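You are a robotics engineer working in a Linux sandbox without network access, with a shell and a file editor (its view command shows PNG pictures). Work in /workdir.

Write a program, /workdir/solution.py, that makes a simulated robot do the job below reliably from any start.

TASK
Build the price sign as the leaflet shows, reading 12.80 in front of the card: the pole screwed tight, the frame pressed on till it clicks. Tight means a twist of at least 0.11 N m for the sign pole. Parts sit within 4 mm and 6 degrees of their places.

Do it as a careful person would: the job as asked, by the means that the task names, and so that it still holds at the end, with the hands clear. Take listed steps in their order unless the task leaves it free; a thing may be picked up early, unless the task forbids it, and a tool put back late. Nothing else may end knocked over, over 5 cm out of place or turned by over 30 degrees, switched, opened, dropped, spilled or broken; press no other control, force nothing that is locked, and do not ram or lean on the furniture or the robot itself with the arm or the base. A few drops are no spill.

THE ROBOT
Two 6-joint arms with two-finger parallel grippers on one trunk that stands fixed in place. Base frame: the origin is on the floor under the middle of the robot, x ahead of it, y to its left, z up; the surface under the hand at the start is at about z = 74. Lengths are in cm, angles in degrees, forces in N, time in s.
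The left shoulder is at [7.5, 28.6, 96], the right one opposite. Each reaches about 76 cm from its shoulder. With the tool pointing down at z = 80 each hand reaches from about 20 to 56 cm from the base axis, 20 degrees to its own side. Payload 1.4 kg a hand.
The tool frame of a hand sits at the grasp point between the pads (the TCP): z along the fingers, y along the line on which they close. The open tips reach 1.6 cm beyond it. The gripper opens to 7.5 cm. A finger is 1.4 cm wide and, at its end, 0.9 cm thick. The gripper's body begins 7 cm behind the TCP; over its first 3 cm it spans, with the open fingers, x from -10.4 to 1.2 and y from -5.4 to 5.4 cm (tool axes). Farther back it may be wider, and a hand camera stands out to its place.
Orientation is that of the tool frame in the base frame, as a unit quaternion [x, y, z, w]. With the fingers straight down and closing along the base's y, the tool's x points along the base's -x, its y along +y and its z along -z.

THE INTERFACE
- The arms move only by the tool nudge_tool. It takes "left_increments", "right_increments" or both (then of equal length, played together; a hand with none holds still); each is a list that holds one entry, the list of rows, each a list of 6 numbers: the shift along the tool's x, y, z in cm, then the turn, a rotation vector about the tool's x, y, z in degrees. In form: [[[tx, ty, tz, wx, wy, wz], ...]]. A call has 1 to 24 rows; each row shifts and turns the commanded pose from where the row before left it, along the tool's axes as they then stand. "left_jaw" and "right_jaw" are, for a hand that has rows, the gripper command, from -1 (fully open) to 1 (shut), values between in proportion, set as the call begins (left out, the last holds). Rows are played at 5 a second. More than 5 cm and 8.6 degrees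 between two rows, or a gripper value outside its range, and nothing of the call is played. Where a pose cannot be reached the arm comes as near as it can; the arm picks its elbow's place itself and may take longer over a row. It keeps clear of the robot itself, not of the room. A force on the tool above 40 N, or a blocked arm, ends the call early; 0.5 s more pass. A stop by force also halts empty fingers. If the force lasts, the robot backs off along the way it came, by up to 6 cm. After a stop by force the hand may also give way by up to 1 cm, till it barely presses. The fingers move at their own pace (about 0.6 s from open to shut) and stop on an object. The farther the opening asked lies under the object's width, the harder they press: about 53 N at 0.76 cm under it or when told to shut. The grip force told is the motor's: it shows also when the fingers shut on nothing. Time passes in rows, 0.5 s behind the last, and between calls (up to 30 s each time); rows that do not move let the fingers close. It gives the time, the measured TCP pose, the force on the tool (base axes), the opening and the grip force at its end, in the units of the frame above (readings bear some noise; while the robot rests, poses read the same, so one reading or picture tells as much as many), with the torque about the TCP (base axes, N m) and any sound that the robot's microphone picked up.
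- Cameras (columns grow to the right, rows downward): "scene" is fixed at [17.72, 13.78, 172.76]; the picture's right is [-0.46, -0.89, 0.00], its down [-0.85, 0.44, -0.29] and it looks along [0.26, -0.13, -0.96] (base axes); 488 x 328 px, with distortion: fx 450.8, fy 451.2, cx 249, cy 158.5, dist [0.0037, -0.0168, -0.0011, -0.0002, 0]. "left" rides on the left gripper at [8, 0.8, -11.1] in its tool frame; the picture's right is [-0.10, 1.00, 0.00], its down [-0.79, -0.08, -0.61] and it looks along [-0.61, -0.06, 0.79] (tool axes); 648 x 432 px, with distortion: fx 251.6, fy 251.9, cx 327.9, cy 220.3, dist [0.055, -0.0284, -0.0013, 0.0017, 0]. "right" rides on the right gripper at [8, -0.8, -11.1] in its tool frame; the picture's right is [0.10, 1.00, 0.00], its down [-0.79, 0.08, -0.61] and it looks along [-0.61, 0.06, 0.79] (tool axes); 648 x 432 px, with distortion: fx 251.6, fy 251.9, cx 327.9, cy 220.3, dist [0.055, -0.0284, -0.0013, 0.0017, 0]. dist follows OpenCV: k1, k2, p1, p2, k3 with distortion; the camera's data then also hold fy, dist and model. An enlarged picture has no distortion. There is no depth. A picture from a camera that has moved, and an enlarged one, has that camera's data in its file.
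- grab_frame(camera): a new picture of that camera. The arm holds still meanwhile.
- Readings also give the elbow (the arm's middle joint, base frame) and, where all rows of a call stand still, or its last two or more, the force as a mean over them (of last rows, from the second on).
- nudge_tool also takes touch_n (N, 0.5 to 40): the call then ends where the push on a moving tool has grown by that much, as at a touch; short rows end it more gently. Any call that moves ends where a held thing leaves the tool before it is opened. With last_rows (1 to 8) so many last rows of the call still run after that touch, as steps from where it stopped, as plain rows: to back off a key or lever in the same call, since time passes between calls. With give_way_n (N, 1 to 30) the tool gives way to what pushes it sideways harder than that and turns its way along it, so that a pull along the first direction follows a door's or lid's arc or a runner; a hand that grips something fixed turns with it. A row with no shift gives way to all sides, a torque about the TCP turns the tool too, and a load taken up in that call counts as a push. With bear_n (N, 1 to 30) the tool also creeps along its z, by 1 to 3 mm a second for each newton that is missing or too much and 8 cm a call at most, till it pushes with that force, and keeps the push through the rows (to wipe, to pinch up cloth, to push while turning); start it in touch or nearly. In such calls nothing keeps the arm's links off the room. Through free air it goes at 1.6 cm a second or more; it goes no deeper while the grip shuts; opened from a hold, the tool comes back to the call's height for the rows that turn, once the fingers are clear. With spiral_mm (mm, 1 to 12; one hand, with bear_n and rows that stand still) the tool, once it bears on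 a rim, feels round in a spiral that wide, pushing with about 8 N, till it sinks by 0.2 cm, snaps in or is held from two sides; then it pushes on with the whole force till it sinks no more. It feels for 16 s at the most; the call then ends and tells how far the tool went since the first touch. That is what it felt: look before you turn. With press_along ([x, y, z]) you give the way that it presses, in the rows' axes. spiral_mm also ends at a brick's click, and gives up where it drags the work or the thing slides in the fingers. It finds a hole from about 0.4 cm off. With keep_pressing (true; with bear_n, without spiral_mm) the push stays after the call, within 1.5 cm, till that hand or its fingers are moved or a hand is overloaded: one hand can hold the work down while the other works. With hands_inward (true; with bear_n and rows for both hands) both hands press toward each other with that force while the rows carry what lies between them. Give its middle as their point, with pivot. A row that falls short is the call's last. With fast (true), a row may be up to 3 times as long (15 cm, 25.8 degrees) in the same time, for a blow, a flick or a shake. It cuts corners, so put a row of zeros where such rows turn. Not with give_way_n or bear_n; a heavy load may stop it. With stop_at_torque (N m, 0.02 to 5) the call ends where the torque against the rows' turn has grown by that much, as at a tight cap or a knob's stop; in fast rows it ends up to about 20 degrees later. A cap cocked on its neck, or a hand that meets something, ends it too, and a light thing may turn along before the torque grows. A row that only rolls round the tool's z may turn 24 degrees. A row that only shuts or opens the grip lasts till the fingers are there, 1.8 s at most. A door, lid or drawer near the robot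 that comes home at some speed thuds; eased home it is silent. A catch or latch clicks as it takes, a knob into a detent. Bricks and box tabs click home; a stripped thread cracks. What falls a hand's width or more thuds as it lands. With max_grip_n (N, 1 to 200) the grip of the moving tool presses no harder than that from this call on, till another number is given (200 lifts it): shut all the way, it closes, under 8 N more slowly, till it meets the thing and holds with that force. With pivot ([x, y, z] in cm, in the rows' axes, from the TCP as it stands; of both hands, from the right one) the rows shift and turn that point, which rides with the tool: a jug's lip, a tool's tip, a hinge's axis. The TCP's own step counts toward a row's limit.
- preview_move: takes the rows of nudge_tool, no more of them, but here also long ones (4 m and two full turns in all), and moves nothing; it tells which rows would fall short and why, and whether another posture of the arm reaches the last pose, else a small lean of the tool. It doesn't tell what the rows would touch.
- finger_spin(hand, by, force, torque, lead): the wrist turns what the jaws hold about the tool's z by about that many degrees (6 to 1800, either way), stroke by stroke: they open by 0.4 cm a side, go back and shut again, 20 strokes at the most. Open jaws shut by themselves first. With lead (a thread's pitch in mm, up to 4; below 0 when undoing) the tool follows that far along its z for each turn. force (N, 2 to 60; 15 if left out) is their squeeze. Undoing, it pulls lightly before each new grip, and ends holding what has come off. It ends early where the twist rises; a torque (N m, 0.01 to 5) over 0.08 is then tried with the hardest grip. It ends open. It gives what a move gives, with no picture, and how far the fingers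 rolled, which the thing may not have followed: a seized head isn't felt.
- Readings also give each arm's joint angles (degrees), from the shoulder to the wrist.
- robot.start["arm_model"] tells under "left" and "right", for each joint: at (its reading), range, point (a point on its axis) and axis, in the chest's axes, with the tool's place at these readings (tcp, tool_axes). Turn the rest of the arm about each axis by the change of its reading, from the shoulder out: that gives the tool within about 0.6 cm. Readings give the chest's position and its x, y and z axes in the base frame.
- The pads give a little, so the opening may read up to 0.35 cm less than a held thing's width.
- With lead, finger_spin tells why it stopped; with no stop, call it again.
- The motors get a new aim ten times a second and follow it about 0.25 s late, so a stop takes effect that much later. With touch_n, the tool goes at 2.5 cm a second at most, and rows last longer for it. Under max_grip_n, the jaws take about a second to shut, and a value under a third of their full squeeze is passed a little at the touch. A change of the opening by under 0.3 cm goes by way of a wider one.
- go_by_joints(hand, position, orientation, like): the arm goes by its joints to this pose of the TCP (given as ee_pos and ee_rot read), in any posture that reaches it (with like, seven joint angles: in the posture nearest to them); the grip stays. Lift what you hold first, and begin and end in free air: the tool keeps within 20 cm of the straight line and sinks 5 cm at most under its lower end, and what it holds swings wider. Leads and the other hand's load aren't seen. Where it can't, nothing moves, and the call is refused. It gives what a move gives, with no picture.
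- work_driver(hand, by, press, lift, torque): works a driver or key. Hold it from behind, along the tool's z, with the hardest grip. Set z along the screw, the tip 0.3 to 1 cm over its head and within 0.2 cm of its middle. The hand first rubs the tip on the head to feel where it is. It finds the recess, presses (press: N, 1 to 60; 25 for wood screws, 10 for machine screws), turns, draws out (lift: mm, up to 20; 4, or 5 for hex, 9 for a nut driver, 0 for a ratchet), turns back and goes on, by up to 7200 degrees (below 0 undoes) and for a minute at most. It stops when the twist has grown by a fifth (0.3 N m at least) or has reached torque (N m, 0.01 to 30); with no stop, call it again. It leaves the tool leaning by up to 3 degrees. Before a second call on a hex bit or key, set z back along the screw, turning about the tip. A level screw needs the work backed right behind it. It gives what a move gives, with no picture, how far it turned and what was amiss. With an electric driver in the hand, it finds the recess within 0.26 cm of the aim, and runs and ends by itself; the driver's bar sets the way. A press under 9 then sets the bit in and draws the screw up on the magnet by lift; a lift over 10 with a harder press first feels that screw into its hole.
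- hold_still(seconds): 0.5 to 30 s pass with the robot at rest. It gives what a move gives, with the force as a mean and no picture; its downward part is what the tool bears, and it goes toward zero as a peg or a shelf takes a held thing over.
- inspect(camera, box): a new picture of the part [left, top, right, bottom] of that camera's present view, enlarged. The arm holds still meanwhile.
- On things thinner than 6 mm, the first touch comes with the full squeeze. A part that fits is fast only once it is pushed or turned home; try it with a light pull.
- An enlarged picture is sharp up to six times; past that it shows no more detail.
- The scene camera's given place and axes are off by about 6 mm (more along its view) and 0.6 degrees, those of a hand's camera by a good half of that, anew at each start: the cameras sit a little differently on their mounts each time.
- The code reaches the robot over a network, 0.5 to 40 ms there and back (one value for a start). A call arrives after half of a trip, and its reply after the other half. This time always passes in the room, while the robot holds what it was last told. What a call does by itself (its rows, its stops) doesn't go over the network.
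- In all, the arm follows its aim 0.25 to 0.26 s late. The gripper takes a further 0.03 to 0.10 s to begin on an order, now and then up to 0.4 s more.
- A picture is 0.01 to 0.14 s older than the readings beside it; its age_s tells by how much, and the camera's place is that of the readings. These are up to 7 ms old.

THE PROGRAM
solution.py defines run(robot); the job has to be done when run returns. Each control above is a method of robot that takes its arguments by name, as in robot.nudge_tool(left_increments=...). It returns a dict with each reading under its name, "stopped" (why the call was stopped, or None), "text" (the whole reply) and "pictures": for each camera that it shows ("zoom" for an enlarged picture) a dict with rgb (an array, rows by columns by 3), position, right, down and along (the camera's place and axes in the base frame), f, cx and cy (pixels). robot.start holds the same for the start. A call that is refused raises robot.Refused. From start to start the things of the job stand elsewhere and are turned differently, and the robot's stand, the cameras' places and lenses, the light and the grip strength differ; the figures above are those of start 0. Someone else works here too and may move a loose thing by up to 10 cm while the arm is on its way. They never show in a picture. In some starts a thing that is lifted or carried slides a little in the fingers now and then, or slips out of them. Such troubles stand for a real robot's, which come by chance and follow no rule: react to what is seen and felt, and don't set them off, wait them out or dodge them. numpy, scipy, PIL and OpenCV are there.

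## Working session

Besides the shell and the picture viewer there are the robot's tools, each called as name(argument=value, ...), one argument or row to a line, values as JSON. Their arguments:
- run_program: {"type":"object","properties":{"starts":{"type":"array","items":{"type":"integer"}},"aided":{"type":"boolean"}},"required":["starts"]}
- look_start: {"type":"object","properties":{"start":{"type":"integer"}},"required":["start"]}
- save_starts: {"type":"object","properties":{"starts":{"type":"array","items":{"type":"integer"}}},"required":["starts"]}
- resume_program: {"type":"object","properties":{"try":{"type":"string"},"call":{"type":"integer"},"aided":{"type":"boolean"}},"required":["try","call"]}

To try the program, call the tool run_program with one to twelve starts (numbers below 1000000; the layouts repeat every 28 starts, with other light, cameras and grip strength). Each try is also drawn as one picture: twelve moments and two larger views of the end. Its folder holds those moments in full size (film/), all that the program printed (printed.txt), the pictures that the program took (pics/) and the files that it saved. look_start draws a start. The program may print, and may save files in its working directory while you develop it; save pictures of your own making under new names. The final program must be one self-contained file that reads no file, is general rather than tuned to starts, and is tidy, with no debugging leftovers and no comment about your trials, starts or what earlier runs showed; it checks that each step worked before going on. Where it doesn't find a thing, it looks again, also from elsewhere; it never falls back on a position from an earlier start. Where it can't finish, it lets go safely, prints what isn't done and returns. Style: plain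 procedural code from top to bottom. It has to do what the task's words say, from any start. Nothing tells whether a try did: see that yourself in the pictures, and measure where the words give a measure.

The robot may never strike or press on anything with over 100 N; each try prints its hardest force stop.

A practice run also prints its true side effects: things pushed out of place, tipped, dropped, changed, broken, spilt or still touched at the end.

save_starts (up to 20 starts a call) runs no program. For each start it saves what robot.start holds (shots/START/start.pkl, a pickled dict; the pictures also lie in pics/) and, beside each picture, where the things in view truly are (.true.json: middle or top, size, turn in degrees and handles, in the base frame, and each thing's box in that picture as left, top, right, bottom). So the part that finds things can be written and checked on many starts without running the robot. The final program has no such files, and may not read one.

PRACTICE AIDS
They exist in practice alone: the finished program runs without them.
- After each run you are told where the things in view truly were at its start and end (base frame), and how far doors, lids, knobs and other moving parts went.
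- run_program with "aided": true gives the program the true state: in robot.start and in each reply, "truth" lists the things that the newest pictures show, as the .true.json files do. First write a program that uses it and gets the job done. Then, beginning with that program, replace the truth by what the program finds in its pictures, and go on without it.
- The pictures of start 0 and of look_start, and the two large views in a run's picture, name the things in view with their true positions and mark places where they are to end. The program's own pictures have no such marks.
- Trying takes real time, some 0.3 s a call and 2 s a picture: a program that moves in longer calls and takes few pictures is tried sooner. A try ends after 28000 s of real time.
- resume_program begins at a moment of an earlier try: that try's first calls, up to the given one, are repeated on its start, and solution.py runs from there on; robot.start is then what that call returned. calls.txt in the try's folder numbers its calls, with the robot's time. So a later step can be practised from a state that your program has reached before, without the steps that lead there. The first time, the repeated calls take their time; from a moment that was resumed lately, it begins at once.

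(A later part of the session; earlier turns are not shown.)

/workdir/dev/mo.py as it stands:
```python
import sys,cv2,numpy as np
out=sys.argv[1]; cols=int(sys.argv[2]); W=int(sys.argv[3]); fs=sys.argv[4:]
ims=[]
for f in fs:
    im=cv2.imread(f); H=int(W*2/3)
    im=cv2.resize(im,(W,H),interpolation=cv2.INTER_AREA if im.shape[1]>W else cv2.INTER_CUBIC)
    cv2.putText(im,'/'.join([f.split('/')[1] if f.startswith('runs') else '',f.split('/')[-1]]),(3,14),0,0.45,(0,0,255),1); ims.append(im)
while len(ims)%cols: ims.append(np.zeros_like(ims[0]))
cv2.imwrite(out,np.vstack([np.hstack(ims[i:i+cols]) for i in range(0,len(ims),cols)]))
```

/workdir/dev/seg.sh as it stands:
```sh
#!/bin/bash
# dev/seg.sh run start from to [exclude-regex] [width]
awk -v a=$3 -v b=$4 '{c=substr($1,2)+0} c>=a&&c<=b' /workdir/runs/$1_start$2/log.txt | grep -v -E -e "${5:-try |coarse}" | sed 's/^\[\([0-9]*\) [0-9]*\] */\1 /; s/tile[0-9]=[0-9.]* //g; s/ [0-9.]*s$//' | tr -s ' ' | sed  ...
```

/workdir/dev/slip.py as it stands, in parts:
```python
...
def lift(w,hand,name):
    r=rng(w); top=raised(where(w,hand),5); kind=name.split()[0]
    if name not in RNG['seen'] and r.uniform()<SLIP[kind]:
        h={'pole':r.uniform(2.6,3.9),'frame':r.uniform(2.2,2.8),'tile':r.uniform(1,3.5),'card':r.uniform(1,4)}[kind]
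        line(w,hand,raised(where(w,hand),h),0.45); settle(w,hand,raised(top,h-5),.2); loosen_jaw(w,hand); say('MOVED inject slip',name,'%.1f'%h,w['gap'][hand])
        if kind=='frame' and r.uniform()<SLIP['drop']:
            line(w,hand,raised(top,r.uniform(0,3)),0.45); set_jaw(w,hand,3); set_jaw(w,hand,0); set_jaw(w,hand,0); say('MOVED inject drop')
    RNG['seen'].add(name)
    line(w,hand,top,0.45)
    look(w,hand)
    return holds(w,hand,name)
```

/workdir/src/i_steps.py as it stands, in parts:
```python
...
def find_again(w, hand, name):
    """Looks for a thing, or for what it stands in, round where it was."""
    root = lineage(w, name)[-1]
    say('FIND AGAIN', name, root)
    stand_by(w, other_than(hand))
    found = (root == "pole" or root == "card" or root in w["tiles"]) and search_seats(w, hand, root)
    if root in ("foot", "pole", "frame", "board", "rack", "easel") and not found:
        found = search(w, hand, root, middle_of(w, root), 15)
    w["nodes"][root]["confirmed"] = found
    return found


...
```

run_program(
  starts=[88,100,105,104,86,90,97,106,109,112,117,119],
)

```text
start 88: the program ran to its end; ended at 953 s after 678 calls; force stops 0; side effects: none; picture: runs/040_start88/film.png
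truly, at the start (base frame, cm): number one tile middle [42.3, -19.8, 77.6], turned -84.0 degrees; number two tile middle [35.4, -23.2, 77.6], turned -84.0 degrees; number eight tile middle [33.8, -7.7, 77.6], turned -84.0 degrees; number zero tile middle [41.2, -9.5, 77.6], turned -84.0 degrees; rice wine card middle [48.9, -14.2, 80.5], turned -89.0 degrees; sign pole middle [30.4, 31.8, 80.4], turned -96.0 degrees; number frame middle [39.8, 30.8, 78.2], turned -96.0 degrees; display hook middle [29.4, -45.5, 78.7], turned -90.0 degrees; display hook middle [29.4, -50.9, 78.7], turned -90.0 degrees; display hook middle [29.4, -40.1, 78.7], turned -90.0 degrees; hook holder middle [31.4, -45.5, 76.8], turned -90.0 degrees; chalk box middle [27.6, -63.5, 79.3], turned -95.0 degrees; sign foot middle [38.1, 10.5, 75.6], turned -90.0 degrees; peg board middle [35.3, 31.3, 75.2], turned -96.0 degrees; paper clip box middle [28.6, -72.5, 78.4], turned -87.0 degrees; counter rack middle [46.9, -65.5, 83.5], turned -90.0 degrees
truly, at the end (base frame, cm): number one tile middle [37.5, 17.4, 91.5], turned -90.0 degrees; number two tile middle [35.4, -22.0, 78.0], turned -83.0 degrees; number eight tile middle [33.7, -7.5, 77.6], turned -83.0 degrees; number zero tile middle [41.2, -9.2, 77.6], turned -84.0 degrees; rice wine card middle [48.9, -14.2, 80.5], turned -89.0 degrees; sign pole middle [38.1, 10.5, 81.3], turned -131.0 degrees; number frame middle [38.1, 10.5, 88.1], turned -90.0 degrees; number five tile middle [34.9, -17.6, 77.8], turned -83.0 degrees; number three tile middle [34.3, -12.7, 77.6], turned -83.0 degrees; number nine tile middle [41.8, -14.4, 77.6], turned -83.0 degrees; tile holder middle [38.2, -14.8, 75.0], turned -83.0 degrees; display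 hook middle [29.4, -40.1, 78.7], turned -90.0 degrees; peg board middle [35.9, 31.3, 75.2], turned -96.0 degrees; display hook middle [29.4, -45.5, 78.7], turned -90.0 degrees; card holder middle [49.0, -14.2, 75.2], turned -89.0 degrees; hook holder middle [31.4, -45.5, 76.8], turned -90.0 degrees
Not done: tile 2, tile 8, tile 0, card, final check

start 100: the program ran to its end; ended at 799 s after 599 calls; force stops 0; side effects: none; picture: runs/040_start100/film.png
truly, at the start (base frame, cm): number one tile middle [37.7, -12.5, 77.6], turned -113.0 degrees; number two tile middle [30.1, -12.1, 77.6], turned -113.0 degrees; number eight tile middle [36.1, 2.2, 77.6], turned -113.0 degrees; number zero tile middle [41.7, -3.0, 77.6], turned -113.0 degrees; rice wine card middle [55.0, -1.2, 80.5], turned -90.0 degrees; sign pole middle [39.9, 35.8, 80.4], turned -71.0 degrees; number frame middle [48.9, 38.9, 78.2], turned -71.0 degrees; number five tile middle [32.1, -7.3, 77.6], turned -113.0 degrees; number three tile middle [34.1, -2.5, 77.6], turned -113.0 degrees; number nine tile middle [39.7, -7.7, 77.6], turned -113.0 degrees; tile holder middle [36.4, -6.3, 75.0], turned -113.0 degrees; sign foot middle [43.1, 15.5, 75.6], turned -90.0 degrees; display hook middle [34.4, -35.1, 78.7], turned -90.0 degrees; card holder middle [55.0, -1.2, 75.2], turned -90.0 degrees; peg board middle [44.6, 37.4, 75.2], turned -71.0 degrees; display hook middle [34.4, -40.5, 78.7], turned -90.0 degrees
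truly, at the end (base frame, cm): number one tile middle [28.4, 24.1, 91.1], turned -90.0 degrees; number two tile middle [28.3, 20.2, 91.1], turned -90.0 degrees; number eight tile middle [28.3, 14.9, 91.1], turned -90.0 degrees; number zero tile middle [28.4, 11.0, 91.1], turned -89.0 degrees; rice wine card middle [29.6, 17.6, 94.0], turned -90.0 degrees; sign pole middle [29.1, 17.6, 81.3], turned -15.0 degrees; number frame middle [29.1, 17.6, 88.1], turned -90.0 degrees; number five tile middle [32.1, -7.4, 77.6], turned -113.0 degrees; number nine tile middle [39.7, -7.8, 77.6], turned -113.0 degrees; number three tile middle [34.1, -2.6, 77.6], turned -113.0 degrees; tile holder middle [36.4, -6.4, 75.0], turned -113.0 degrees; display hook middle [34.4, -35.1, 78.7], turned -90.0 degrees; peg board middle [44.5, 37.4, 75.2], turned -71.0 degrees; display hook middle [34.4, -40.5, 78.7], turned -90.0 degrees; folded t-shirt middle [29.0, 77.0, 77.1], turned -89.0 degrees; hook holder middle [36.4, -40.5, 76.8], turned -90.0 degrees
The sign is built.

start 105: the program ran to its end; ended at 759 s after 585 calls; force stops 0; side effects: none; picture: runs/040_start105/film.png
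truly, at the start (base frame, cm): number one tile middle [29.8, -25.3, 77.6], turned -95.0 degrees; number two tile middle [22.4, -27.3, 77.6], turned -95.0 degrees; number eight tile middle [23.6, -11.8, 77.6], turned -95.0 degrees; number zero tile middle [30.6, -14.9, 77.6], turned -95.0 degrees; rice wine card middle [42.9, -20.4, 80.5], turned -102.0 degrees; sign pole middle [22.2, 17.4, 80.4], turned -90.0 degrees; number frame middle [31.7, 17.4, 78.2], turned -90.0 degrees; number nine tile middle [30.2, -20.1, 77.6], turned -95.0 degrees; sign foot middle [33.1, 0.5, 75.6], turned -90.0 degrees; number five tile middle [22.8, -22.2, 77.6], turned -95.0 degrees; number three tile middle [23.2, -17.0, 77.6], turned -95.0 degrees; tile holder middle [26.6, -19.8, 75.0], turned -95.0 degrees; peg board middle [27.2, 17.4, 75.2], turned -90.0 degrees; card holder middle [43.0, -20.4, 75.2], turned -102.0 degrees; leaflet middle [60.4, 5.9, 87.3], turned -93.0 degrees; display hook middle [24.4, -50.1, 78.7], turned -90.0 degrees
truly, at the end (base frame, cm): number one tile middle [32.2, 7.1, 91.1], turned -90.0 degrees; number two tile middle [32.3, 3.2, 91.1], turned -89.0 degrees; number eight tile middle [32.4, -2.1, 91.1], turned -89.0 degrees; number zero tile middle [32.5, -6.0, 91.1], turned -89.0 degrees; rice wine card middle [34.1, 0.6, 94.0], turned -89.0 degrees; sign pole middle [33.1, 0.6, 81.3], turned 38.0 degrees; number frame middle [33.1, 0.6, 88.1], turned -89.0 degrees; number nine tile middle [30.2, -20.1, 77.6], turned -94.0 degrees; number five tile middle [22.8, -22.2, 77.6], turned -94.0 degrees; display hook middle [24.4, -50.1, 78.7], turned -90.0 degrees; tile holder middle [26.6, -19.9, 75.0], turned -94.0 degrees; number three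 tile middle [23.2, -17.0, 77.6], turned -94.0 degrees; peg board middle [27.9, 17.5, 75.2], turned -89.0 degrees; card holder middle [42.9, -20.4, 75.2], turned -102.0 degrees; display hook middle [24.4, -55.5, 78.7], turned -90.0 degrees; hook holder middle [26.4, -55.5, 76.8], turned -90.0 degrees
The sign is built.

start 104: the program ran to its end; ended at 846 s after 669 calls; force stops 0; side effects: none; picture: runs/040_start104/film.png
truly, at the start (base frame, cm): number one tile middle [47.9, -23.9, 77.6], turned -84.0 degrees; number two tile middle [41.0, -27.2, 77.6], turned -84.0 degrees; number eight tile middle [39.4, -11.7, 77.6], turned -84.0 degrees; number zero tile middle [46.8, -13.5, 77.6], turned -84.0 degrees; rice wine card middle [54.3, -12.6, 80.5], turned -91.0 degrees; sign pole middle [44.0, 27.0, 80.4], turned -121.0 degrees; number frame middle [52.1, 22.1, 78.2], turned -121.0 degrees; display hook middle [39.4, -50.5, 78.7], turned -90.0 degrees; display hook middle [39.4, -45.1, 78.7], turned -90.0 degrees; display hook middle [39.5, -55.9, 78.7], turned -90.0 degrees; hook holder middle [41.4, -50.5, 76.8], turned -90.0 degrees; folded t-shirt middle [34.0, 67.0, 77.1], turned -89.0 degrees; chalk box middle [37.6, -68.5, 79.3], turned -95.0 degrees; folded t-shirt middle [35.0, 67.4, 75.0], turned -91.0 degrees; peg board middle [48.2, 24.4, 75.2], turned -121.0 degrees; number five tile middle [40.5, -22.0, 77.6], turned -84.0 degrees
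truly, at the end (base frame, cm): number one tile middle [40.1, 11.9, 91.1], turned -90.0 degrees; number two tile middle [40.1, 8.0, 91.1], turned -90.0 degrees; number eight tile middle [40.1, 2.8, 91.1], turned -90.0 degrees; number zero tile middle [40.2, -1.2, 91.1], turned -90.0 degrees; rice wine card middle [41.5, 5.3, 94.0], turned -90.0 degrees; sign pole middle [40.8, 5.4, 81.3], turned -58.0 degrees; number frame middle [40.8, 5.4, 88.1], turned -90.0 degrees; number five tile middle [40.6, -22.0, 77.6], turned -84.0 degrees; number three tile middle [40.1, -16.8, 77.6], turned -85.0 degrees; number nine tile middle [47.5, -18.7, 77.6], turned -85.0 degrees; tile holder middle [43.9, -19.1, 75.0], turned -85.0 degrees; display hook middle [39.4, -45.1, 78.7], turned -90.0 degrees; display hook middle [39.4, -50.5, 78.7], turned -90.0 degrees; peg board middle [48.5, 24.2, 75.2], turned -122.0 degrees; hook holder middle [41.4, -50.5, 76.8], turned -90.0 degrees; card holder middle [54.3, -12.6, 75.2], turned -92.0 degrees
The sign is built.

start 86: the program ran to its end; ended at 898 s after 701 calls; force stops 0; side effects: none; picture: runs/040_start86/film.png
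truly, at the start (base frame, cm): number one tile middle [38.9, -19.2, 77.6], turned -75.0 degrees; number two tile middle [32.6, -23.6, 77.6], turned -75.0 degrees; number eight tile middle [28.6, -8.5, 77.6], turned -75.0 degrees; number zero tile middle [36.2, -9.1, 77.6], turned -75.0 degrees; rice wine card middle [50.9, -8.3, 80.5], turned -87.0 degrees; sign pole middle [29.3, 27.3, 80.4], turned -78.0 degrees; number frame middle [43.3, 29.9, 76.6], turned 135.0 degrees; number three tile middle [29.9, -13.5, 77.6], turned -75.0 degrees; number five tile middle [31.3, -18.5, 77.6], turned -75.0 degrees; number nine tile middle [37.6, -14.2, 77.6], turned -75.0 degrees; tile holder middle [34.1, -15.1, 75.0], turned -75.0 degrees; card holder middle [51.0, -8.3, 75.2], turned -87.0 degrees; peg board middle [34.2, 28.4, 75.2], turned -78.0 degrees; display hook middle [29.4, -40.1, 78.7], turned -90.0 degrees; folded t-shirt middle [24.0, 72.0, 77.1], turned -89.0 degrees; folded t-shirt middle [25.0, 72.4, 75.0], turned -91.0 degrees
truly, at the end (base frame, cm): number one tile middle [37.3, 17.2, 91.1], turned -93.0 degrees; number two tile middle [37.1, 13.3, 91.1], turned -93.0 degrees; number eight tile middle [36.9, 8.1, 91.1], turned -93.0 degrees; number zero tile middle [36.7, 4.2, 91.1], turned -92.0 degrees; rice wine card middle [38.8, 10.6, 94.0], turned -93.0 degrees; sign pole middle [37.7, 10.7, 81.3], turned -70.0 degrees; number frame middle [37.7, 10.7, 88.1], turned -93.0 degrees; number five tile middle [31.3, -18.5, 77.6], turned -75.0 degrees; number three tile middle [29.9, -13.5, 77.6], turned -75.0 degrees; number nine tile middle [37.6, -14.2, 77.6], turned -75.0 degrees; tile holder middle [34.1, -15.1, 75.0], turned -75.0 degrees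; display hook middle [29.4, -40.1, 78.7], turned -90.0 degrees; peg board middle [34.1, 28.4, 75.2], turned -78.0 degrees; display hook middle [29.4, -45.5, 78.7], turned -90.0 degrees; hook holder middle [31.4, -45.5, 76.8], turned -90.0 degrees; card holder middle [51.0, -8.3, 75.2], turned -87.0 degrees
The sign is built.

start 90: the program ran to its end; ended at 935 s after 724 calls; force stops 0; side effects: none; picture: runs/040_start90/film.png
truly, at the start (base frame, cm): number one tile middle [53.3, -18.8, 77.6], turned -94.0 degrees; number two tile middle [45.9, -20.8, 77.6], turned -94.0 degrees; number eight tile middle [47.1, -5.2, 77.6], turned -94.0 degrees; number zero tile middle [54.1, -8.4, 77.6], turned -94.0 degrees; rice wine card middle [62.7, -12.8, 80.5], turned -84.0 degrees; sign pole middle [41.8, 24.7, 80.4], turned -103.0 degrees; number frame middle [57.4, 20.4, 76.4], turned -170.0 degrees; peg board middle [46.7, 23.6, 75.2], turned -103.0 degrees; display hook middle [44.4, -45.1, 78.7], turned -90.0 degrees; display hook middle [44.4, -50.5, 78.7], turned -90.0 degrees; sign foot middle [53.1, 5.5, 75.6], turned -90.0 degrees; display hook middle [44.4, -55.9, 78.7], turned -90.0 degrees; hook holder middle [46.4, -50.5, 76.8], turned -90.0 degrees; chalk box middle [42.6, -68.5, 79.3], turned -95.0 degrees; number three tile middle [46.7, -10.4, 77.6], turned -94.0 degrees; number five tile middle [46.3, -15.6, 77.6], turned -94.0 degrees
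truly, at the end (base frame, cm): number one tile middle [38.2, 14.2, 91.1], turned -89.0 degrees; number two tile middle [38.2, 10.4, 91.1], turned -89.0 degrees; number eight tile middle [38.4, 5.1, 91.1], turned -89.0 degrees; number zero tile middle [38.5, 1.1, 91.1], turned -89.0 degrees; rice wine card middle [40.0, 7.8, 94.0], turned -89.0 degrees; sign pole middle [39.0, 7.7, 81.3], turned -92.0 degrees; number frame middle [39.0, 7.7, 88.1], turned -88.0 degrees; number five tile middle [46.3, -15.6, 77.6], turned -94.0 degrees; number three tile middle [46.7, -10.4, 77.6], turned -94.0 degrees; tile holder middle [50.1, -13.3, 75.0], turned -94.0 degrees; display hook middle [44.4, -45.1, 78.7], turned -90.0 degrees; number nine tile middle [53.7, -13.6, 77.6], turned -94.0 degrees; peg board middle [46.7, 23.6, 75.2], turned -103.0 degrees; folded t-shirt middle [39.0, 67.0, 77.1], turned -89.0 degrees; display hook middle [44.4, -50.5, 78.7], turned -90.0 degrees; folded t-shirt middle [40.0, 67.4, 75.0], turned -91.0 degrees
The sign is built.

start 97: the program ran to its end; ended at 952 s after 735 calls; force stops 0; side effects: none; picture: runs/040_start97/film.png
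truly, at the start (base frame, cm): number one tile middle [43.3, -15.0, 77.6], turned -98.0 degrees; number two tile middle [35.9, -16.6, 77.6], turned -98.0 degrees; number eight tile middle [38.0, -1.1, 77.6], turned -98.0 degrees; number zero tile middle [44.8, -4.7, 77.6], turned -98.0 degrees; rice wine card middle [54.2, -2.1, 80.5], turned -97.0 degrees; sign pole middle [40.2, 28.2, 80.4], turned -76.0 degrees; number frame middle [58.0, 34.2, 75.5], turned -84.0 degrees; number five tile middle [36.6, -11.4, 77.6], turned -98.0 degrees; number three tile middle [37.3, -6.3, 77.6], turned -98.0 degrees; number nine tile middle [44.0, -9.8, 77.6], turned -98.0 degrees; tile holder middle [40.5, -9.3, 75.0], turned -98.0 degrees; sign foot middle [43.1, 10.5, 75.6], turned -90.0 degrees; peg board middle [45.1, 29.4, 75.2], turned -76.0 degrees; card holder middle [54.3, -2.1, 75.2], turned -97.0 degrees; display hook middle [34.4, -40.1, 78.7], turned -90.0 degrees; display hook middle [34.4, -45.5, 78.7], turned -90.0 degrees
truly, at the end (base frame, cm): number one tile middle [40.9, 20.3, 91.1], turned -90.0 degrees; number two tile middle [41.0, 16.4, 91.1], turned -90.0 degrees; number eight tile middle [41.0, 11.2, 91.1], turned -90.0 degrees; number zero tile middle [41.1, 7.2, 91.1], turned -90.0 degrees; rice wine card middle [43.0, 13.8, 94.0], turned -89.0 degrees; sign pole middle [41.7, 13.8, 81.3], turned -3.0 degrees; number frame middle [41.7, 13.8, 88.1], turned -89.0 degrees; number five tile middle [36.6, -11.4, 77.6], turned -98.0 degrees; number three tile middle [37.3, -6.3, 77.6], turned -98.0 degrees; number nine tile middle [44.1, -9.9, 77.6], turned -98.0 degrees; tile holder middle [40.5, -9.4, 75.0], turned -98.0 degrees; display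 hook middle [34.4, -40.1, 78.7], turned -90.0 degrees; peg board middle [45.2, 28.8, 75.2], turned -74.0 degrees; display hook middle [34.4, -45.5, 78.7], turned -90.0 degrees; folded t-shirt middle [29.0, 72.0, 77.1], turned -89.0 degrees; folded t-shirt middle [30.0, 72.4, 75.0], turned -91.0 degrees
The sign is built.

start 106: the program ran to its end; ended at 882 s after 682 calls; force stops 0; side effects: none; picture: runs/040_start106/film.png
truly, at the start (base frame, cm): number one tile middle [35.1, -28.7, 77.6], turned -103.0 degrees; number two tile middle [27.5, -29.6, 77.6], turned -103.0 degrees; number eight tile middle [31.0, -14.4, 77.6], turned -103.0 degrees; number zero tile middle [37.4, -18.5, 77.6], turned -103.0 degrees; rice wine card middle [46.8, -21.9, 80.5], turned -106.0 degrees; sign pole middle [33.4, 18.2, 80.4], turned -100.0 degrees; number frame middle [47.5, 14.4, 76.5], turned 115.0 degrees; number five tile middle [28.6, -24.5, 77.6], turned -103.0 degrees; number three tile middle [29.8, -19.5, 77.6], turned -103.0 degrees; number nine tile middle [36.2, -23.6, 77.6], turned -103.0 degrees; sign foot middle [38.1, 0.5, 75.6], turned -90.0 degrees; tile holder middle [32.7, -22.8, 75.0], turned -103.0 degrees; peg board middle [38.4, 17.3, 75.2], turned -100.0 degrees; card holder middle [46.9, -21.9, 75.2], turned -106.0 degrees; display hook middle [29.4, -50.1, 78.7], turned -90.0 degrees; display hook middle [29.4, -55.5, 78.7], turned -90.0 degrees
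truly, at the end (base frame, cm): number one tile middle [35.6, 8.6, 91.1], turned -90.0 degrees; number two tile middle [35.6, 4.8, 91.1], turned -90.0 degrees; number eight tile middle [35.6, -0.5, 91.1], turned -91.0 degrees; number zero tile middle [35.7, -4.4, 91.1], turned -90.0 degrees; rice wine card middle [37.2, 2.1, 94.0], turned -90.0 degrees; sign pole middle [36.3, 2.1, 81.3], turned -48.0 degrees; number frame middle [36.3, 2.1, 88.1], turned -90.0 degrees; number five tile middle [28.4, -24.6, 77.6], turned -102.0 degrees; number nine tile middle [36.0, -23.6, 77.6], turned -102.0 degrees; number three tile middle [29.6, -19.5, 77.6], turned -102.0 degrees; tile holder middle [32.5, -22.8, 75.0], turned -102.0 degrees; display hook middle [29.4, -50.1, 78.7], turned -90.0 degrees; card holder middle [46.9, -21.9, 75.2], turned -106.0 degrees; peg board middle [38.3, 17.3, 75.2], turned -100.0 degrees; display hook middle [29.4, -55.5, 78.7], turned -90.0 degrees; hook holder middle [31.4, -55.5, 76.8], turned -90.0 degrees
The sign is built.

start 109: the program ran to its end; ended at 775 s after 616 calls; force stops 0; side effects: none; picture: runs/040_start109/film.png
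truly, at the start (base frame, cm): number one tile middle [33.6, -25.7, 77.6], turned -86.0 degrees; number two tile middle [26.6, -28.9, 77.6], turned -86.0 degrees; number eight tile middle [25.4, -13.3, 77.6], turned -86.0 degrees; number zero tile middle [32.8, -15.4, 77.6], turned -86.0 degrees; rice wine card middle [48.3, -20.5, 80.5], turned -88.0 degrees; sign pole middle [29.8, 24.1, 80.4], turned -96.0 degrees; number frame middle [49.3, 21.7, 75.5], turned -101.0 degrees; number nine tile middle [33.2, -20.6, 77.6], turned -86.0 degrees; number five tile middle [26.2, -23.7, 77.6], turned -86.0 degrees; number three tile middle [25.8, -18.5, 77.6], turned -86.0 degrees; tile holder middle [29.6, -20.8, 75.0], turned -86.0 degrees; sign foot middle [38.1, 0.5, 75.6], turned -90.0 degrees; card holder middle [48.4, -20.5, 75.2], turned -88.0 degrees; peg board middle [34.8, 23.6, 75.2], turned -96.0 degrees; display hook middle [29.4, -50.1, 78.7], turned -90.0 degrees; display hook middle [29.4, -55.5, 78.7], turned -90.0 degrees
truly, at the end (base frame, cm): number one tile middle [37.4, 7.1, 91.1], turned -90.0 degrees; number two tile middle [37.4, 3.2, 91.1], turned -91.0 degrees; number eight tile middle [37.5, -2.1, 91.1], turned -90.0 degrees; number zero tile middle [37.5, -5.9, 91.1], turned -90.0 degrees; rice wine card middle [39.2, 0.6, 94.0], turned -90.0 degrees; sign pole middle [38.1, 0.6, 81.3], turned -91.0 degrees; number frame middle [38.1, 0.6, 88.1], turned -90.0 degrees; number five tile middle [26.1, -23.7, 77.6], turned -86.0 degrees; number nine tile middle [33.0, -20.6, 77.6], turned -85.0 degrees; number three tile middle [25.7, -18.5, 77.6], turned -85.0 degrees; peg board middle [34.7, 23.1, 75.2], turned -98.0 degrees; tile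 holder middle [29.4, -20.8, 75.0], turned -85.0 degrees; display hook middle [29.4, -50.1, 78.7], turned -90.0 degrees; display hook middle [29.4, -55.5, 78.7], turned -90.0 degrees; card holder middle [48.4, -20.5, 75.2], turned -88.0 degrees; hook holder middle [31.4, -55.5, 76.8], turned -90.0 degrees
The sign is built.

start 112: the program ran to its end; ended at 1045 s after 842 calls; force stops 0; side effects: none; picture: runs/040_start112/film.png
truly, at the start (base frame, cm): number one tile middle [40.9, -19.6, 77.6], turned -94.0 degrees; number two tile middle [33.6, -21.7, 77.6], turned -94.0 degrees; number eight tile middle [34.7, -6.1, 77.6], turned -94.0 degrees; number zero tile middle [41.7, -9.3, 77.6], turned -94.0 degrees; rice wine card middle [48.8, -16.7, 80.5], turned -94.0 degrees; sign pole middle [35.7, 26.3, 80.4], turned -87.0 degrees; number frame middle [50.5, 27.6, 77.0], turned 111.0 degrees; display hook middle [34.4, -55.9, 78.7], turned -90.0 degrees; display hook middle [34.4, -50.5, 78.7], turned -90.0 degrees; display hook middle [34.4, -45.1, 78.7], turned -90.0 degrees; hook holder middle [36.4, -50.5, 76.8], turned -90.0 degrees; chalk box middle [32.6, -68.5, 79.3], turned -95.0 degrees; sign foot middle [43.1, 5.5, 75.6], turned -90.0 degrees; peg board middle [40.7, 26.6, 75.2], turned -87.0 degrees; paper clip box middle [33.6, -77.5, 78.4], turned -87.0 degrees; counter rack middle [51.9, -70.5, 83.5], turned -90.0 degrees
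truly, at the end (base frame, cm): number one tile middle [42.3, 12.4, 91.1], turned -90.0 degrees; number two tile middle [42.3, 8.5, 91.1], turned -90.0 degrees; number eight tile middle [42.3, 3.2, 91.1], turned -90.0 degrees; number zero tile middle [42.3, -0.7, 91.1], turned -89.0 degrees; rice wine card middle [44.3, 5.9, 94.0], turned -90.0 degrees; sign pole middle [43.0, 5.8, 81.3], turned -50.0 degrees; number frame middle [43.0, 5.8, 88.1], turned -90.0 degrees; number five tile middle [33.9, -16.5, 77.6], turned -94.0 degrees; number three tile middle [34.3, -11.3, 77.6], turned -94.0 degrees; number nine tile middle [41.3, -14.4, 77.6], turned -94.0 degrees; display hook middle [34.4, -45.1, 78.7], turned -90.0 degrees; tile holder middle [37.7, -14.2, 75.0], turned -94.0 degrees; peg board middle [40.1, 26.6, 75.2], turned -87.0 degrees; card holder middle [48.8, -16.7, 75.2], turned -94.0 degrees; display hook middle [34.4, -50.5, 78.7], turned -90.0 degrees; hook holder middle [36.4, -50.5, 76.8], turned -90.0 degrees
The sign is built.

start 117: the program ran to its end; ended at 784 s after 601 calls; force stops 0; side effects: none; picture: runs/040_start117/film.png
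truly, at the start (base frame, cm): number one tile middle [32.6, -18.6, 77.6], turned -94.0 degrees; number two tile middle [25.3, -20.7, 77.6], turned -94.0 degrees; number eight tile middle [26.4, -5.2, 77.6], turned -94.0 degrees; number zero tile middle [33.4, -8.2, 77.6], turned -94.0 degrees; rice wine card middle [42.5, -12.9, 80.5], turned -103.0 degrees; sign pole middle [24.3, 28.0, 80.4], turned -124.0 degrees; number frame middle [32.1, 22.6, 78.2], turned -125.0 degrees; sign foot middle [33.1, 5.5, 75.6], turned -90.0 degrees; number nine tile middle [33.0, -13.4, 77.6], turned -94.0 degrees; leaflet middle [61.7, -36.5, 87.3], turned -90.0 degrees; display hook middle [24.4, -45.1, 78.7], turned -90.0 degrees; card holder middle [42.6, -12.9, 75.2], turned -103.0 degrees; peg board middle [28.4, 25.2, 75.2], turned -124.0 degrees; number five tile middle [25.6, -15.5, 77.6], turned -94.0 degrees; number three tile middle [26.0, -10.3, 77.6], turned -94.0 degrees; tile holder middle [29.4, -13.2, 75.0], turned -94.0 degrees
truly, at the end (base frame, cm): number one tile middle [32.4, 12.1, 91.1], turned -90.0 degrees; number two tile middle [32.4, 8.2, 91.1], turned -91.0 degrees; number eight tile middle [32.4, 2.9, 91.1], turned -90.0 degrees; number zero tile middle [32.4, -1.1, 91.1], turned -90.0 degrees; rice wine card middle [34.4, 5.5, 94.0], turned -90.0 degrees; sign pole middle [33.1, 5.5, 81.3], turned -125.0 degrees; number frame middle [33.1, 5.5, 88.1], turned -90.0 degrees; number five tile middle [25.6, -15.6, 77.6], turned -94.0 degrees; number nine tile middle [32.9, -13.5, 77.6], turned -94.0 degrees; display hook middle [24.4, -45.1, 78.7], turned -90.0 degrees; number three tile middle [25.9, -10.4, 77.6], turned -94.0 degrees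; peg board middle [28.9, 24.8, 75.2], turned -125.0 degrees; tile holder middle [29.3, -13.2, 75.0], turned -94.0 degrees; card holder middle [42.4, -12.9, 75.2], turned -103.0 degrees; display hook middle [24.4, -50.5, 78.7], turned -90.0 degrees; hook holder middle [26.4, -50.5, 76.8], turned -90.0 degrees
The sign is built.

start 119: the program ran to its end; ended at 1132 s after 635 calls; force stops 0; side effects: none; picture: runs/040_start119/film.png
truly, at the start (base frame, cm): number one tile middle [47.3, -31.1, 77.6], turned -109.0 degrees; number two tile middle [39.6, -31.2, 77.6], turned -109.0 degrees; number eight tile middle [44.6, -16.5, 77.6], turned -109.0 degrees; number zero tile middle [50.6, -21.2, 77.6], turned -109.0 degrees; rice wine card middle [60.4, -15.7, 80.5], turned -85.0 degrees; sign pole middle [38.7, 18.4, 80.4], turned -92.0 degrees; number frame middle [51.2, 17.9, 78.2], turned -10.0 degrees; display hook middle [39.4, -55.5, 78.7], turned -90.0 degrees; display hook middle [39.4, -60.9, 78.7], turned -90.0 degrees; display hook middle [39.4, -50.1, 78.7], turned -90.0 degrees; hook holder middle [41.4, -55.5, 76.8], turned -90.0 degrees; chalk box middle [37.6, -73.5, 79.3], turned -95.0 degrees; folded t-shirt middle [34.0, 62.0, 77.1], turned -89.0 degrees; paper clip box middle [38.6, -82.5, 78.4], turned -87.0 degrees; folded t-shirt middle [35.0, 62.4, 75.0], turned -91.0 degrees; number five tile middle [41.3, -26.3, 77.6], turned -109.0 degrees
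truly, at the end (base frame, cm): number one tile middle [47.3, -31.1, 77.6], turned -109.0 degrees; number two tile middle [39.6, -31.2, 77.6], turned -109.0 degrees; number eight tile middle [44.6, -16.5, 77.6], turned -109.0 degrees; number zero tile middle [50.6, -21.2, 77.6], turned -109.0 degrees; rice wine card middle [60.4, -15.7, 80.5], turned -85.0 degrees; sign pole middle [38.8, 4.6, 81.3], turned -23.0 degrees; number frame middle [51.8, 17.1, 78.5], turned -11.0 degrees; number five tile middle [41.3, -26.3, 77.6], turned -109.0 degrees; number three tile middle [43.0, -21.4, 77.6], turned -109.0 degrees; number nine tile middle [48.9, -26.2, 77.6], turned -109.0 degrees; tile holder middle [45.5, -25.0, 75.0], turned -109.0 degrees; display hook middle [39.4, -50.1, 78.7], turned -90.0 degrees; folded t-shirt middle [34.0, 62.0, 77.1], turned -89.0 degrees; peg board middle [43.7, 18.3, 75.2], turned -92.0 degrees; folded t-shirt middle [35.0, 62.4, 75.0], turned -91.0 degrees; display hook middle [39.4, -55.5, 78.7], turned -90.0 degrees
Not done: frame, tile 1, tile 2, tile 8, tile 0, card, final check
```

```bash
cd /workdir; python3 dev/ev.py 040 | sed 's/MOVED inject/INJ/g; s/FIND AGAIN/FA/g; s/nudge_tool {} | STOP stopped in row/STOP/g' | sed -E "s/\{'left[^}]*\} \[[^]]*\]//g; s/refit board[^;]*; //g; s/ -?0\.0//g" | cut -c1-640
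```

```text
100 | spot -14 2; @93 INJ slip pole 2.9 2.04; @96 DROPPED pole ; @96 screwpole:FAIL; @96 FA pole pole; @100 SEAT pole board 0.64; @104 SEAT pole board 0.65; tw 0.42; @235 INJ slip frame 2.3 2.91; @239 INJ drop; @242 DROPPED frame ; @242 pressframe:FAIL; @242 FA frame frame; @438 INJ slip tile 0 2.3 0.46; @451 grip tile 0 0.74 -0.1 0.8 0.6 -2.2 -0.3; @508 grip tile 4 0.74 0.1 0.5 0.2 1.1 -0.2
104 | spot -8 0; tw 0.40; @218 screwpole x2; @246 INJ slip frame 2.4 0.48; @249 NECK frame 0.48; @390 INJ slip tile 3 1.7 0.47; @401 grip tile 3 0.72 1.9 0.4 0.1 -0.4; @565 INJ slip card 4.0; @568 DROPPED card ; @568 s4:FAIL; @568 FA card card; @574 SEAT card easel 0.87; @578 SEAT card easel 0.91; @663 s4 x2
105 | @9 refit foot 0.76 -0.2 -0.7; tw 0.33; @183 INJ slip frame 2.5 0.51; @187 INJ drop; @190 @190 DROPPED frame ; @190 pressframe:FAIL; @190 FA frame frame; @389 s1 x2; @509 INJ slip card 1.2 0.16; @521 grip card 0.78 1.2 0.2 -0.3 -0.1; @579 s4 x2
106 | spot -2 2; tw 0.37; @213 INJ slip frame 2.8; @217 INJ drop; @220 DROPPED frame ; @220 pressframe:FAIL; @220 FA frame frame; @253 STOP 12 (left hand): the held thing lef; @253 DROPPED frame ; @253 pressframe:FAIL; @253 FA frame frame; @398 INJ slip tile 3 2.8; @401 DROPPED tile 3 ; @401 s1:FAIL; @401 FA tile 3 tile 3; @405 SEAT tile 3 rack 0.90; @409 SEAT tile 3 rack 0.91; @478 INJ slip tile 0 3.4; @481 DROPPED tile 0 ; @481 s2:FAIL; @481 FA tile 0 tile 0; @486 SEAT tile 0 rack 0.69; @490 SEAT tile 0 rack 0.85; @563 grip tile 4 0.67 0.1 0.4 0.3 2.0 -0.4; @676 s4 x2
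109 | tw 0.46; @196 INJ slip frame 2.32; @200 INJ drop; @203 DROPPED frame ; @203 pressframe:FAIL; @203 FA frame frame; @253 @253 pressframe:FAIL; @574 INJ slip card 2.3 0.2
112 | tw 0.41; @189 INJ slip frame 2.6 0.49; @192 @192 NECK frame 0.49; @334 INJ slip tile 3 2.6 0.46; @348 grip tile 3 0.56 0.4 2.0 0.2 16.7 -0.3; @348 FA frame foot; @355 s1:FAIL; @363 grip tile 3 0.7 0.7 -1.4 -0.1; @419 grip tile 0 0.67 0.1 0.5 -0.2 1.2 -0.1; @460 INJ slip tile 4 1.6 0.45; @475 grip tile 4 0.75 -0.1 1.7 0.3 -0.8 -0.1; @677 s3:FAIL x6; @751 s3 x2; @774 FA card easel; @780 s4:FAIL; @802 INJ slip card 1.2 0.16; @814 grip card 0.84 0.4 1.7 0.1 3.5 -0.1
117 | tw 0.51; @202 screwpole x2; @224 INJ slip frame 2.4 0.49; @227 @227 NECK frame 0.49; @311 pressframe x2; @394 grip tile 3 0.68 0.1 0.6 1.7 0.1; @445 s1 x2; @562 INJ slip card 2.4 0.2; @573 grip card 0.8 0.7 0.4 0.1 8.2 -0.1
119 | spot -10 4; @100 INJ slip pole 2.9 2.07; @111 grip pole 0.67 0.1 0.2 3.0 -4.0 1.1; tw 0.54; @217 FA frame frame; @230 pressframe:FAIL; @249 INJ slip frame 2.3 0.47; @253 INJ drop; @256 DROPPED frame ; @256 pressframe:FAIL; @256 FA frame frame; @289 FA frame frame; @370 pressframe:FAIL; @370 FA frame frame; @431 pressframe:FAIL; @431 FA frame frame; @502 pressframe:FAIL; @502 FA frame frame; @563 pressframe:FAIL; @563 FA frame frame; @634 pressframe:FAIL
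86 | tw 0.36; @189 INJ slip frame 2.41; @193 INJ drop; @196 DROPPED frame ; @196 pressframe:FAIL; @196 FA frame frame; @238 grip frame 0.79 0.7 -5.4 0.2; @318 INJ slip tile 6 2.5 0.46; @331 grip tile 6 0.69 0.2 2.6 0.5 1.5 -0.2; @488 s2:FAIL x2; @549 INJ slip tile 4 1.9 0.44; @565 grip tile 4 0.6 0.1 2.0 0.3 0.8 0.5; @565 FA frame foot; @573 s3:FAIL; @584 grip tile 4 0.63 -0.1 0.4 -1.9 -0.1; @602 SQUARING -3.3339434918428648; @688 SQUARING -3.2130853479881067; @695 s4 x2
88 | @71 INJ slip pole 3.4 0.87; @74 NECK pole 0.87; @83 grip pole 0.67 0.1 1.0 -0.4 0.7; tw 0.42; @242 screwpole x3; @262 INJ slip frame 2.3 0.47; @265 @265 DROPPED frame ; @265 pressframe:FAIL; @265 FA frame frame; @408 INJ slip tile 3 2.4 0.46; @417 grip tile 3 0.45 0.3 3.5 0.1 3.8 0.1; @443 s1:FAIL; @451 grip tile 3 0.38 -0.1 0.1 -1.8; @469 s1:FAIL; @477 grip tile 3 0.38 0.1 0.1 0.7; @496 s1:FAIL; @504 grip tile 3 0.37 -0.2 0.2 -2.3; @529 s1:FAIL; @535 grip tile 3 0.35 0.1 -0.1 0.8; @560 s1:FAIL; @566 grip tile 3 0.37 0.1 0.8; @586 grip tile 3 0.39 0.1 -0.2 0.1 1.6; @609 s1:FAIL x2; @617 grip tile 3 0.37 0.1 -2.1; @640 grip tile
90 | spot -14 2; @95 INJ slip pole 2.9 0.88; @98 NECK pole 0.88; tw 0.55; @236 screwpole x2; @246 FA frame frame; @259 pressframe:FAIL; @281 INJ slip frame 2.7; @285 INJ drop; @288 DROPPED frame ; @288 pressframe:FAIL; @288 FA frame frame; @643 INJ slip card 3.0; @646 DROPPED card ; @646 s4:FAIL; @646 FA card card; @651 MOVED easel [0.8 -0.19 0.78 -19.04]; @652 SEAT card easel 0.90; @656 SEAT card easel 0.85
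97 | spot -2 4; tw 0.33; @220 screwpole x2; @236 FA frame frame; @249 pressframe:FAIL; @272 INJ slip frame 2.3; @276 INJ drop; @279 DROPPED frame ; @279 pressframe:FAIL; @279 FA frame frame; @324 @324 pressframe:FAIL; @656 INJ slip card 2.6; @659 DROPPED card ; @659 s4:FAIL; @659 FA card card; @665 SEAT card easel 0.81; @671 SEAT card easel 0.95
```

```bash
cd /workdir && dev/seg.sh 040 119 250 330 "coarse|try frame .[0-5]|REFIT" 125 | head -42; dev/seg.sh 040 88 400 445 "coarse|try |REFIT" 150 | head -30; grep -E "^\[(41[0-9]|42[0-9]|43[0-9]) .*obs" runs/040_start88/log.txt | awk '{print $4}' | tr '\n' ' '
```

```text
253 MOVED inject drop
256 obs 50 l f252 foot=.92 frame=.18 board=.76 rack=.90 easel=.84 card=.57
256 DROPPED frame {'left': .0, 'right': 7.51} [51.02 17.58 81.08]
256 STEP press_frame False
256 FIND AGAIN frame frame
259 obs 51 l f252 foot=.85 board=.67 pole=.66 rack=.88 easel=.84 card=.67
259 try frame .33 -36 show 1.00 [51.58 16.97 80.8] -11 [-.01 .03 1.]
259 try frame .46 3 show 1.00 [51.86 16.35 75.28] -8 [. -.01 1.]
259 try frame .42 -10 show 1.00 [51.85 16.67 76.12] 174 [-.01 . 1.]
259 try frame .58 10 show 1.00 [50.88 19.32 75.48] -9 [-.16 -.99 -.01]
259 try frame .51 12 show 1.00 [49.8 12.41 75.37] 171 [.15 .99 .02]
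259 try frame .48 6 show 1.00 [49.6 12.44 75.53] -8 [.15 .99 .]
259 try frame .43 -2 show 1.00 [50.89 19.31 75.56] 171 [-.15 -.99 .01]
259 try frame .46 1 show 1.00 [50.44 14.22 78.67] -10 [.06 .63 -.78]
259 try frame .45 0 show 1.00 [51.11 18.25 78.93] 170 [-.12 -.54 -.84]
262 obs 52 l f252 foot=.85 frame=.48 board=.72 pole=.68 rack=.87 easel=.83 card=.67
262 try frame .44 -1 show .98 [50.17 19.64 75.68] -6 [-.11 -.99 .03]
262 try frame .48 10 show 1.00 [51.42 16.39 76.01] -9 [-.01 . 1.]
262 try frame .41 -11 show 1.00 [51.71 16.74 75.86] 170 [-.01 -.01 1.]
262 try frame .45 0 show .98 [50.09 19.61 75.67] -6 [-.1 -.99 .03]
262 try frame .42 -7 show 1.00 [49.67 12.7 75.79] 174 [.1 .99 -.02]
262 try frame .43 -4 show .99 [49.69 12.68 75.53] -7 [.12 .99 .01]
262 try frame .37 -11 show 1.00 [50.67 19.58 75.63] 173 [-.12 -.99 .02]
262 try frame .42 -4 show 1.00 [50.51 14.36 78.83] -11 [.06 .61 -.79]
262 try frame .38 -10 show 1.00 [50.83 18.52 78.37] 172 [-.13 -.68 -.72]
262 try frame .42 -8 show .84 [46.25 17.15 75.02] -10 [.01 .01 1.]
262 try frame .34 -31 show .83 [46.41 17.28 74.02] 170 [-. . 1.]
262 try frame .42 -4 show .81 [46.48 20.22 75.94] -8 [-.15 -.99 -.04]
262 try frame .41 -9 show .80 [45.61 13.17 75.91] 174 [.11 .99 -.02]
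262 try frame .42 -8 show .84 [46.45 13.13 75.9] -7 [.12 .99 -.01]
262 try frame .32 -20 show .82 [46.64 20.24 75.92] 171 [-.16 -.99 -.05]
262 try frame .36 -11 show .85 [46.29 15.09 78.71] -11 [.1 .64 -.76]
262 try frame .38 -9 show .86 [47.01 19.09 78.26] 172 [-.12 -.71 -.7]
262 try frame .50 14 show 1.00 [52.99 16.11 75.] -8 [.02 -.01 1.]
262 try frame .43 -4 show 1.00 [54.81 15.98 74.19] 171 [.01 .01 1.]
262 try frame .50 5 show 1.00 [54.77 19.13 76.02] -7 [-.11 -.99 .]
262 try frame .48 6 show 1.00 [54.04 12.29 76.19] 174 [.1 .99 -.03]
262 try frame .44 -2 show 1.00 [54.09 12.26 76.12] -6 [.1 .99 -.03]
262 try frame .43 -2 show 1.00 [54.68 19.11 75.87] 173 [-.12 -.99 -.04]
262 try frame .44 -1 show 1.00 [54.21 13.61 78.73] -12 [.15 .49 -.86]
262 try frame .49 4 show 1.00 [55.21 17.66 79.31] 170 [-.1 -.53 -.84]
265 obs 53 l f252 foot=.86 frame=.52 board=.72 pole=.67 rack=.89 easel=.84 card=.66
401 obs 89 r f252 foot=.70 board=.81 rack=.84 easel=.77 card=.79
403 gap tile 3 .47
408 MOVED inject slip tile 3 2.4 .46
411 obs 90 r f252 foot=.88 frame=.96 board=.90 pole=.75 rack=.77 easel=.83 card=.86
414 obs 91 r f252 frame=.79 board=.77
415 obs 92 l f252 foot=.82 frame=.70 board=.80 pole=.50 rack=.75 easel=.79 card=.44
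417 obs 93 r f533 frame=.82 board=.80
417 obs 94 l f1157 frame=.78 card=.49
417 GRIP tile 3 .45 [.3 -.01 3.48 .13 3.82 .05]
417 in place frame ['0.79 .68', '0.70 .72', '0.82 .67', '0.78 .71']
427 obs 95 l f1172 frame=.81 pole=.82 rack=.72 easel=.83 card=.69
428 obs 96 r f827 frame=.77 board=.78
433 above tile 3 [-.06 -.05 .28]
434 touch [.17 -.42 -.67]
436 obs 97 l f1186 frame=.81 pole=.73 rack=.69 easel=.85 card=.70
437 obs 98 r f827 frame=.75 board=.78
437 seen [.16 -.34 -.66]
440 in frame tile 3 [-2.39 -.89 3.75]
441 in frame tile 3 [-2.19 -.71 3.74]
442 in frame tile 3 [-2.38 -.89 3.58]
443 STEP fit_sheet 1 False
90 91 92 93 94 95 96 97 98 
```

```bash
cd /workdir && python3 dev/mo.py /tmp/a.png 4 420 runs/040_start119/o05{1,2,3,4}.jpg runs/040_start88/o09{0,1,2,3,4,5,6,7}.jpg
```

```text
(no output)
```

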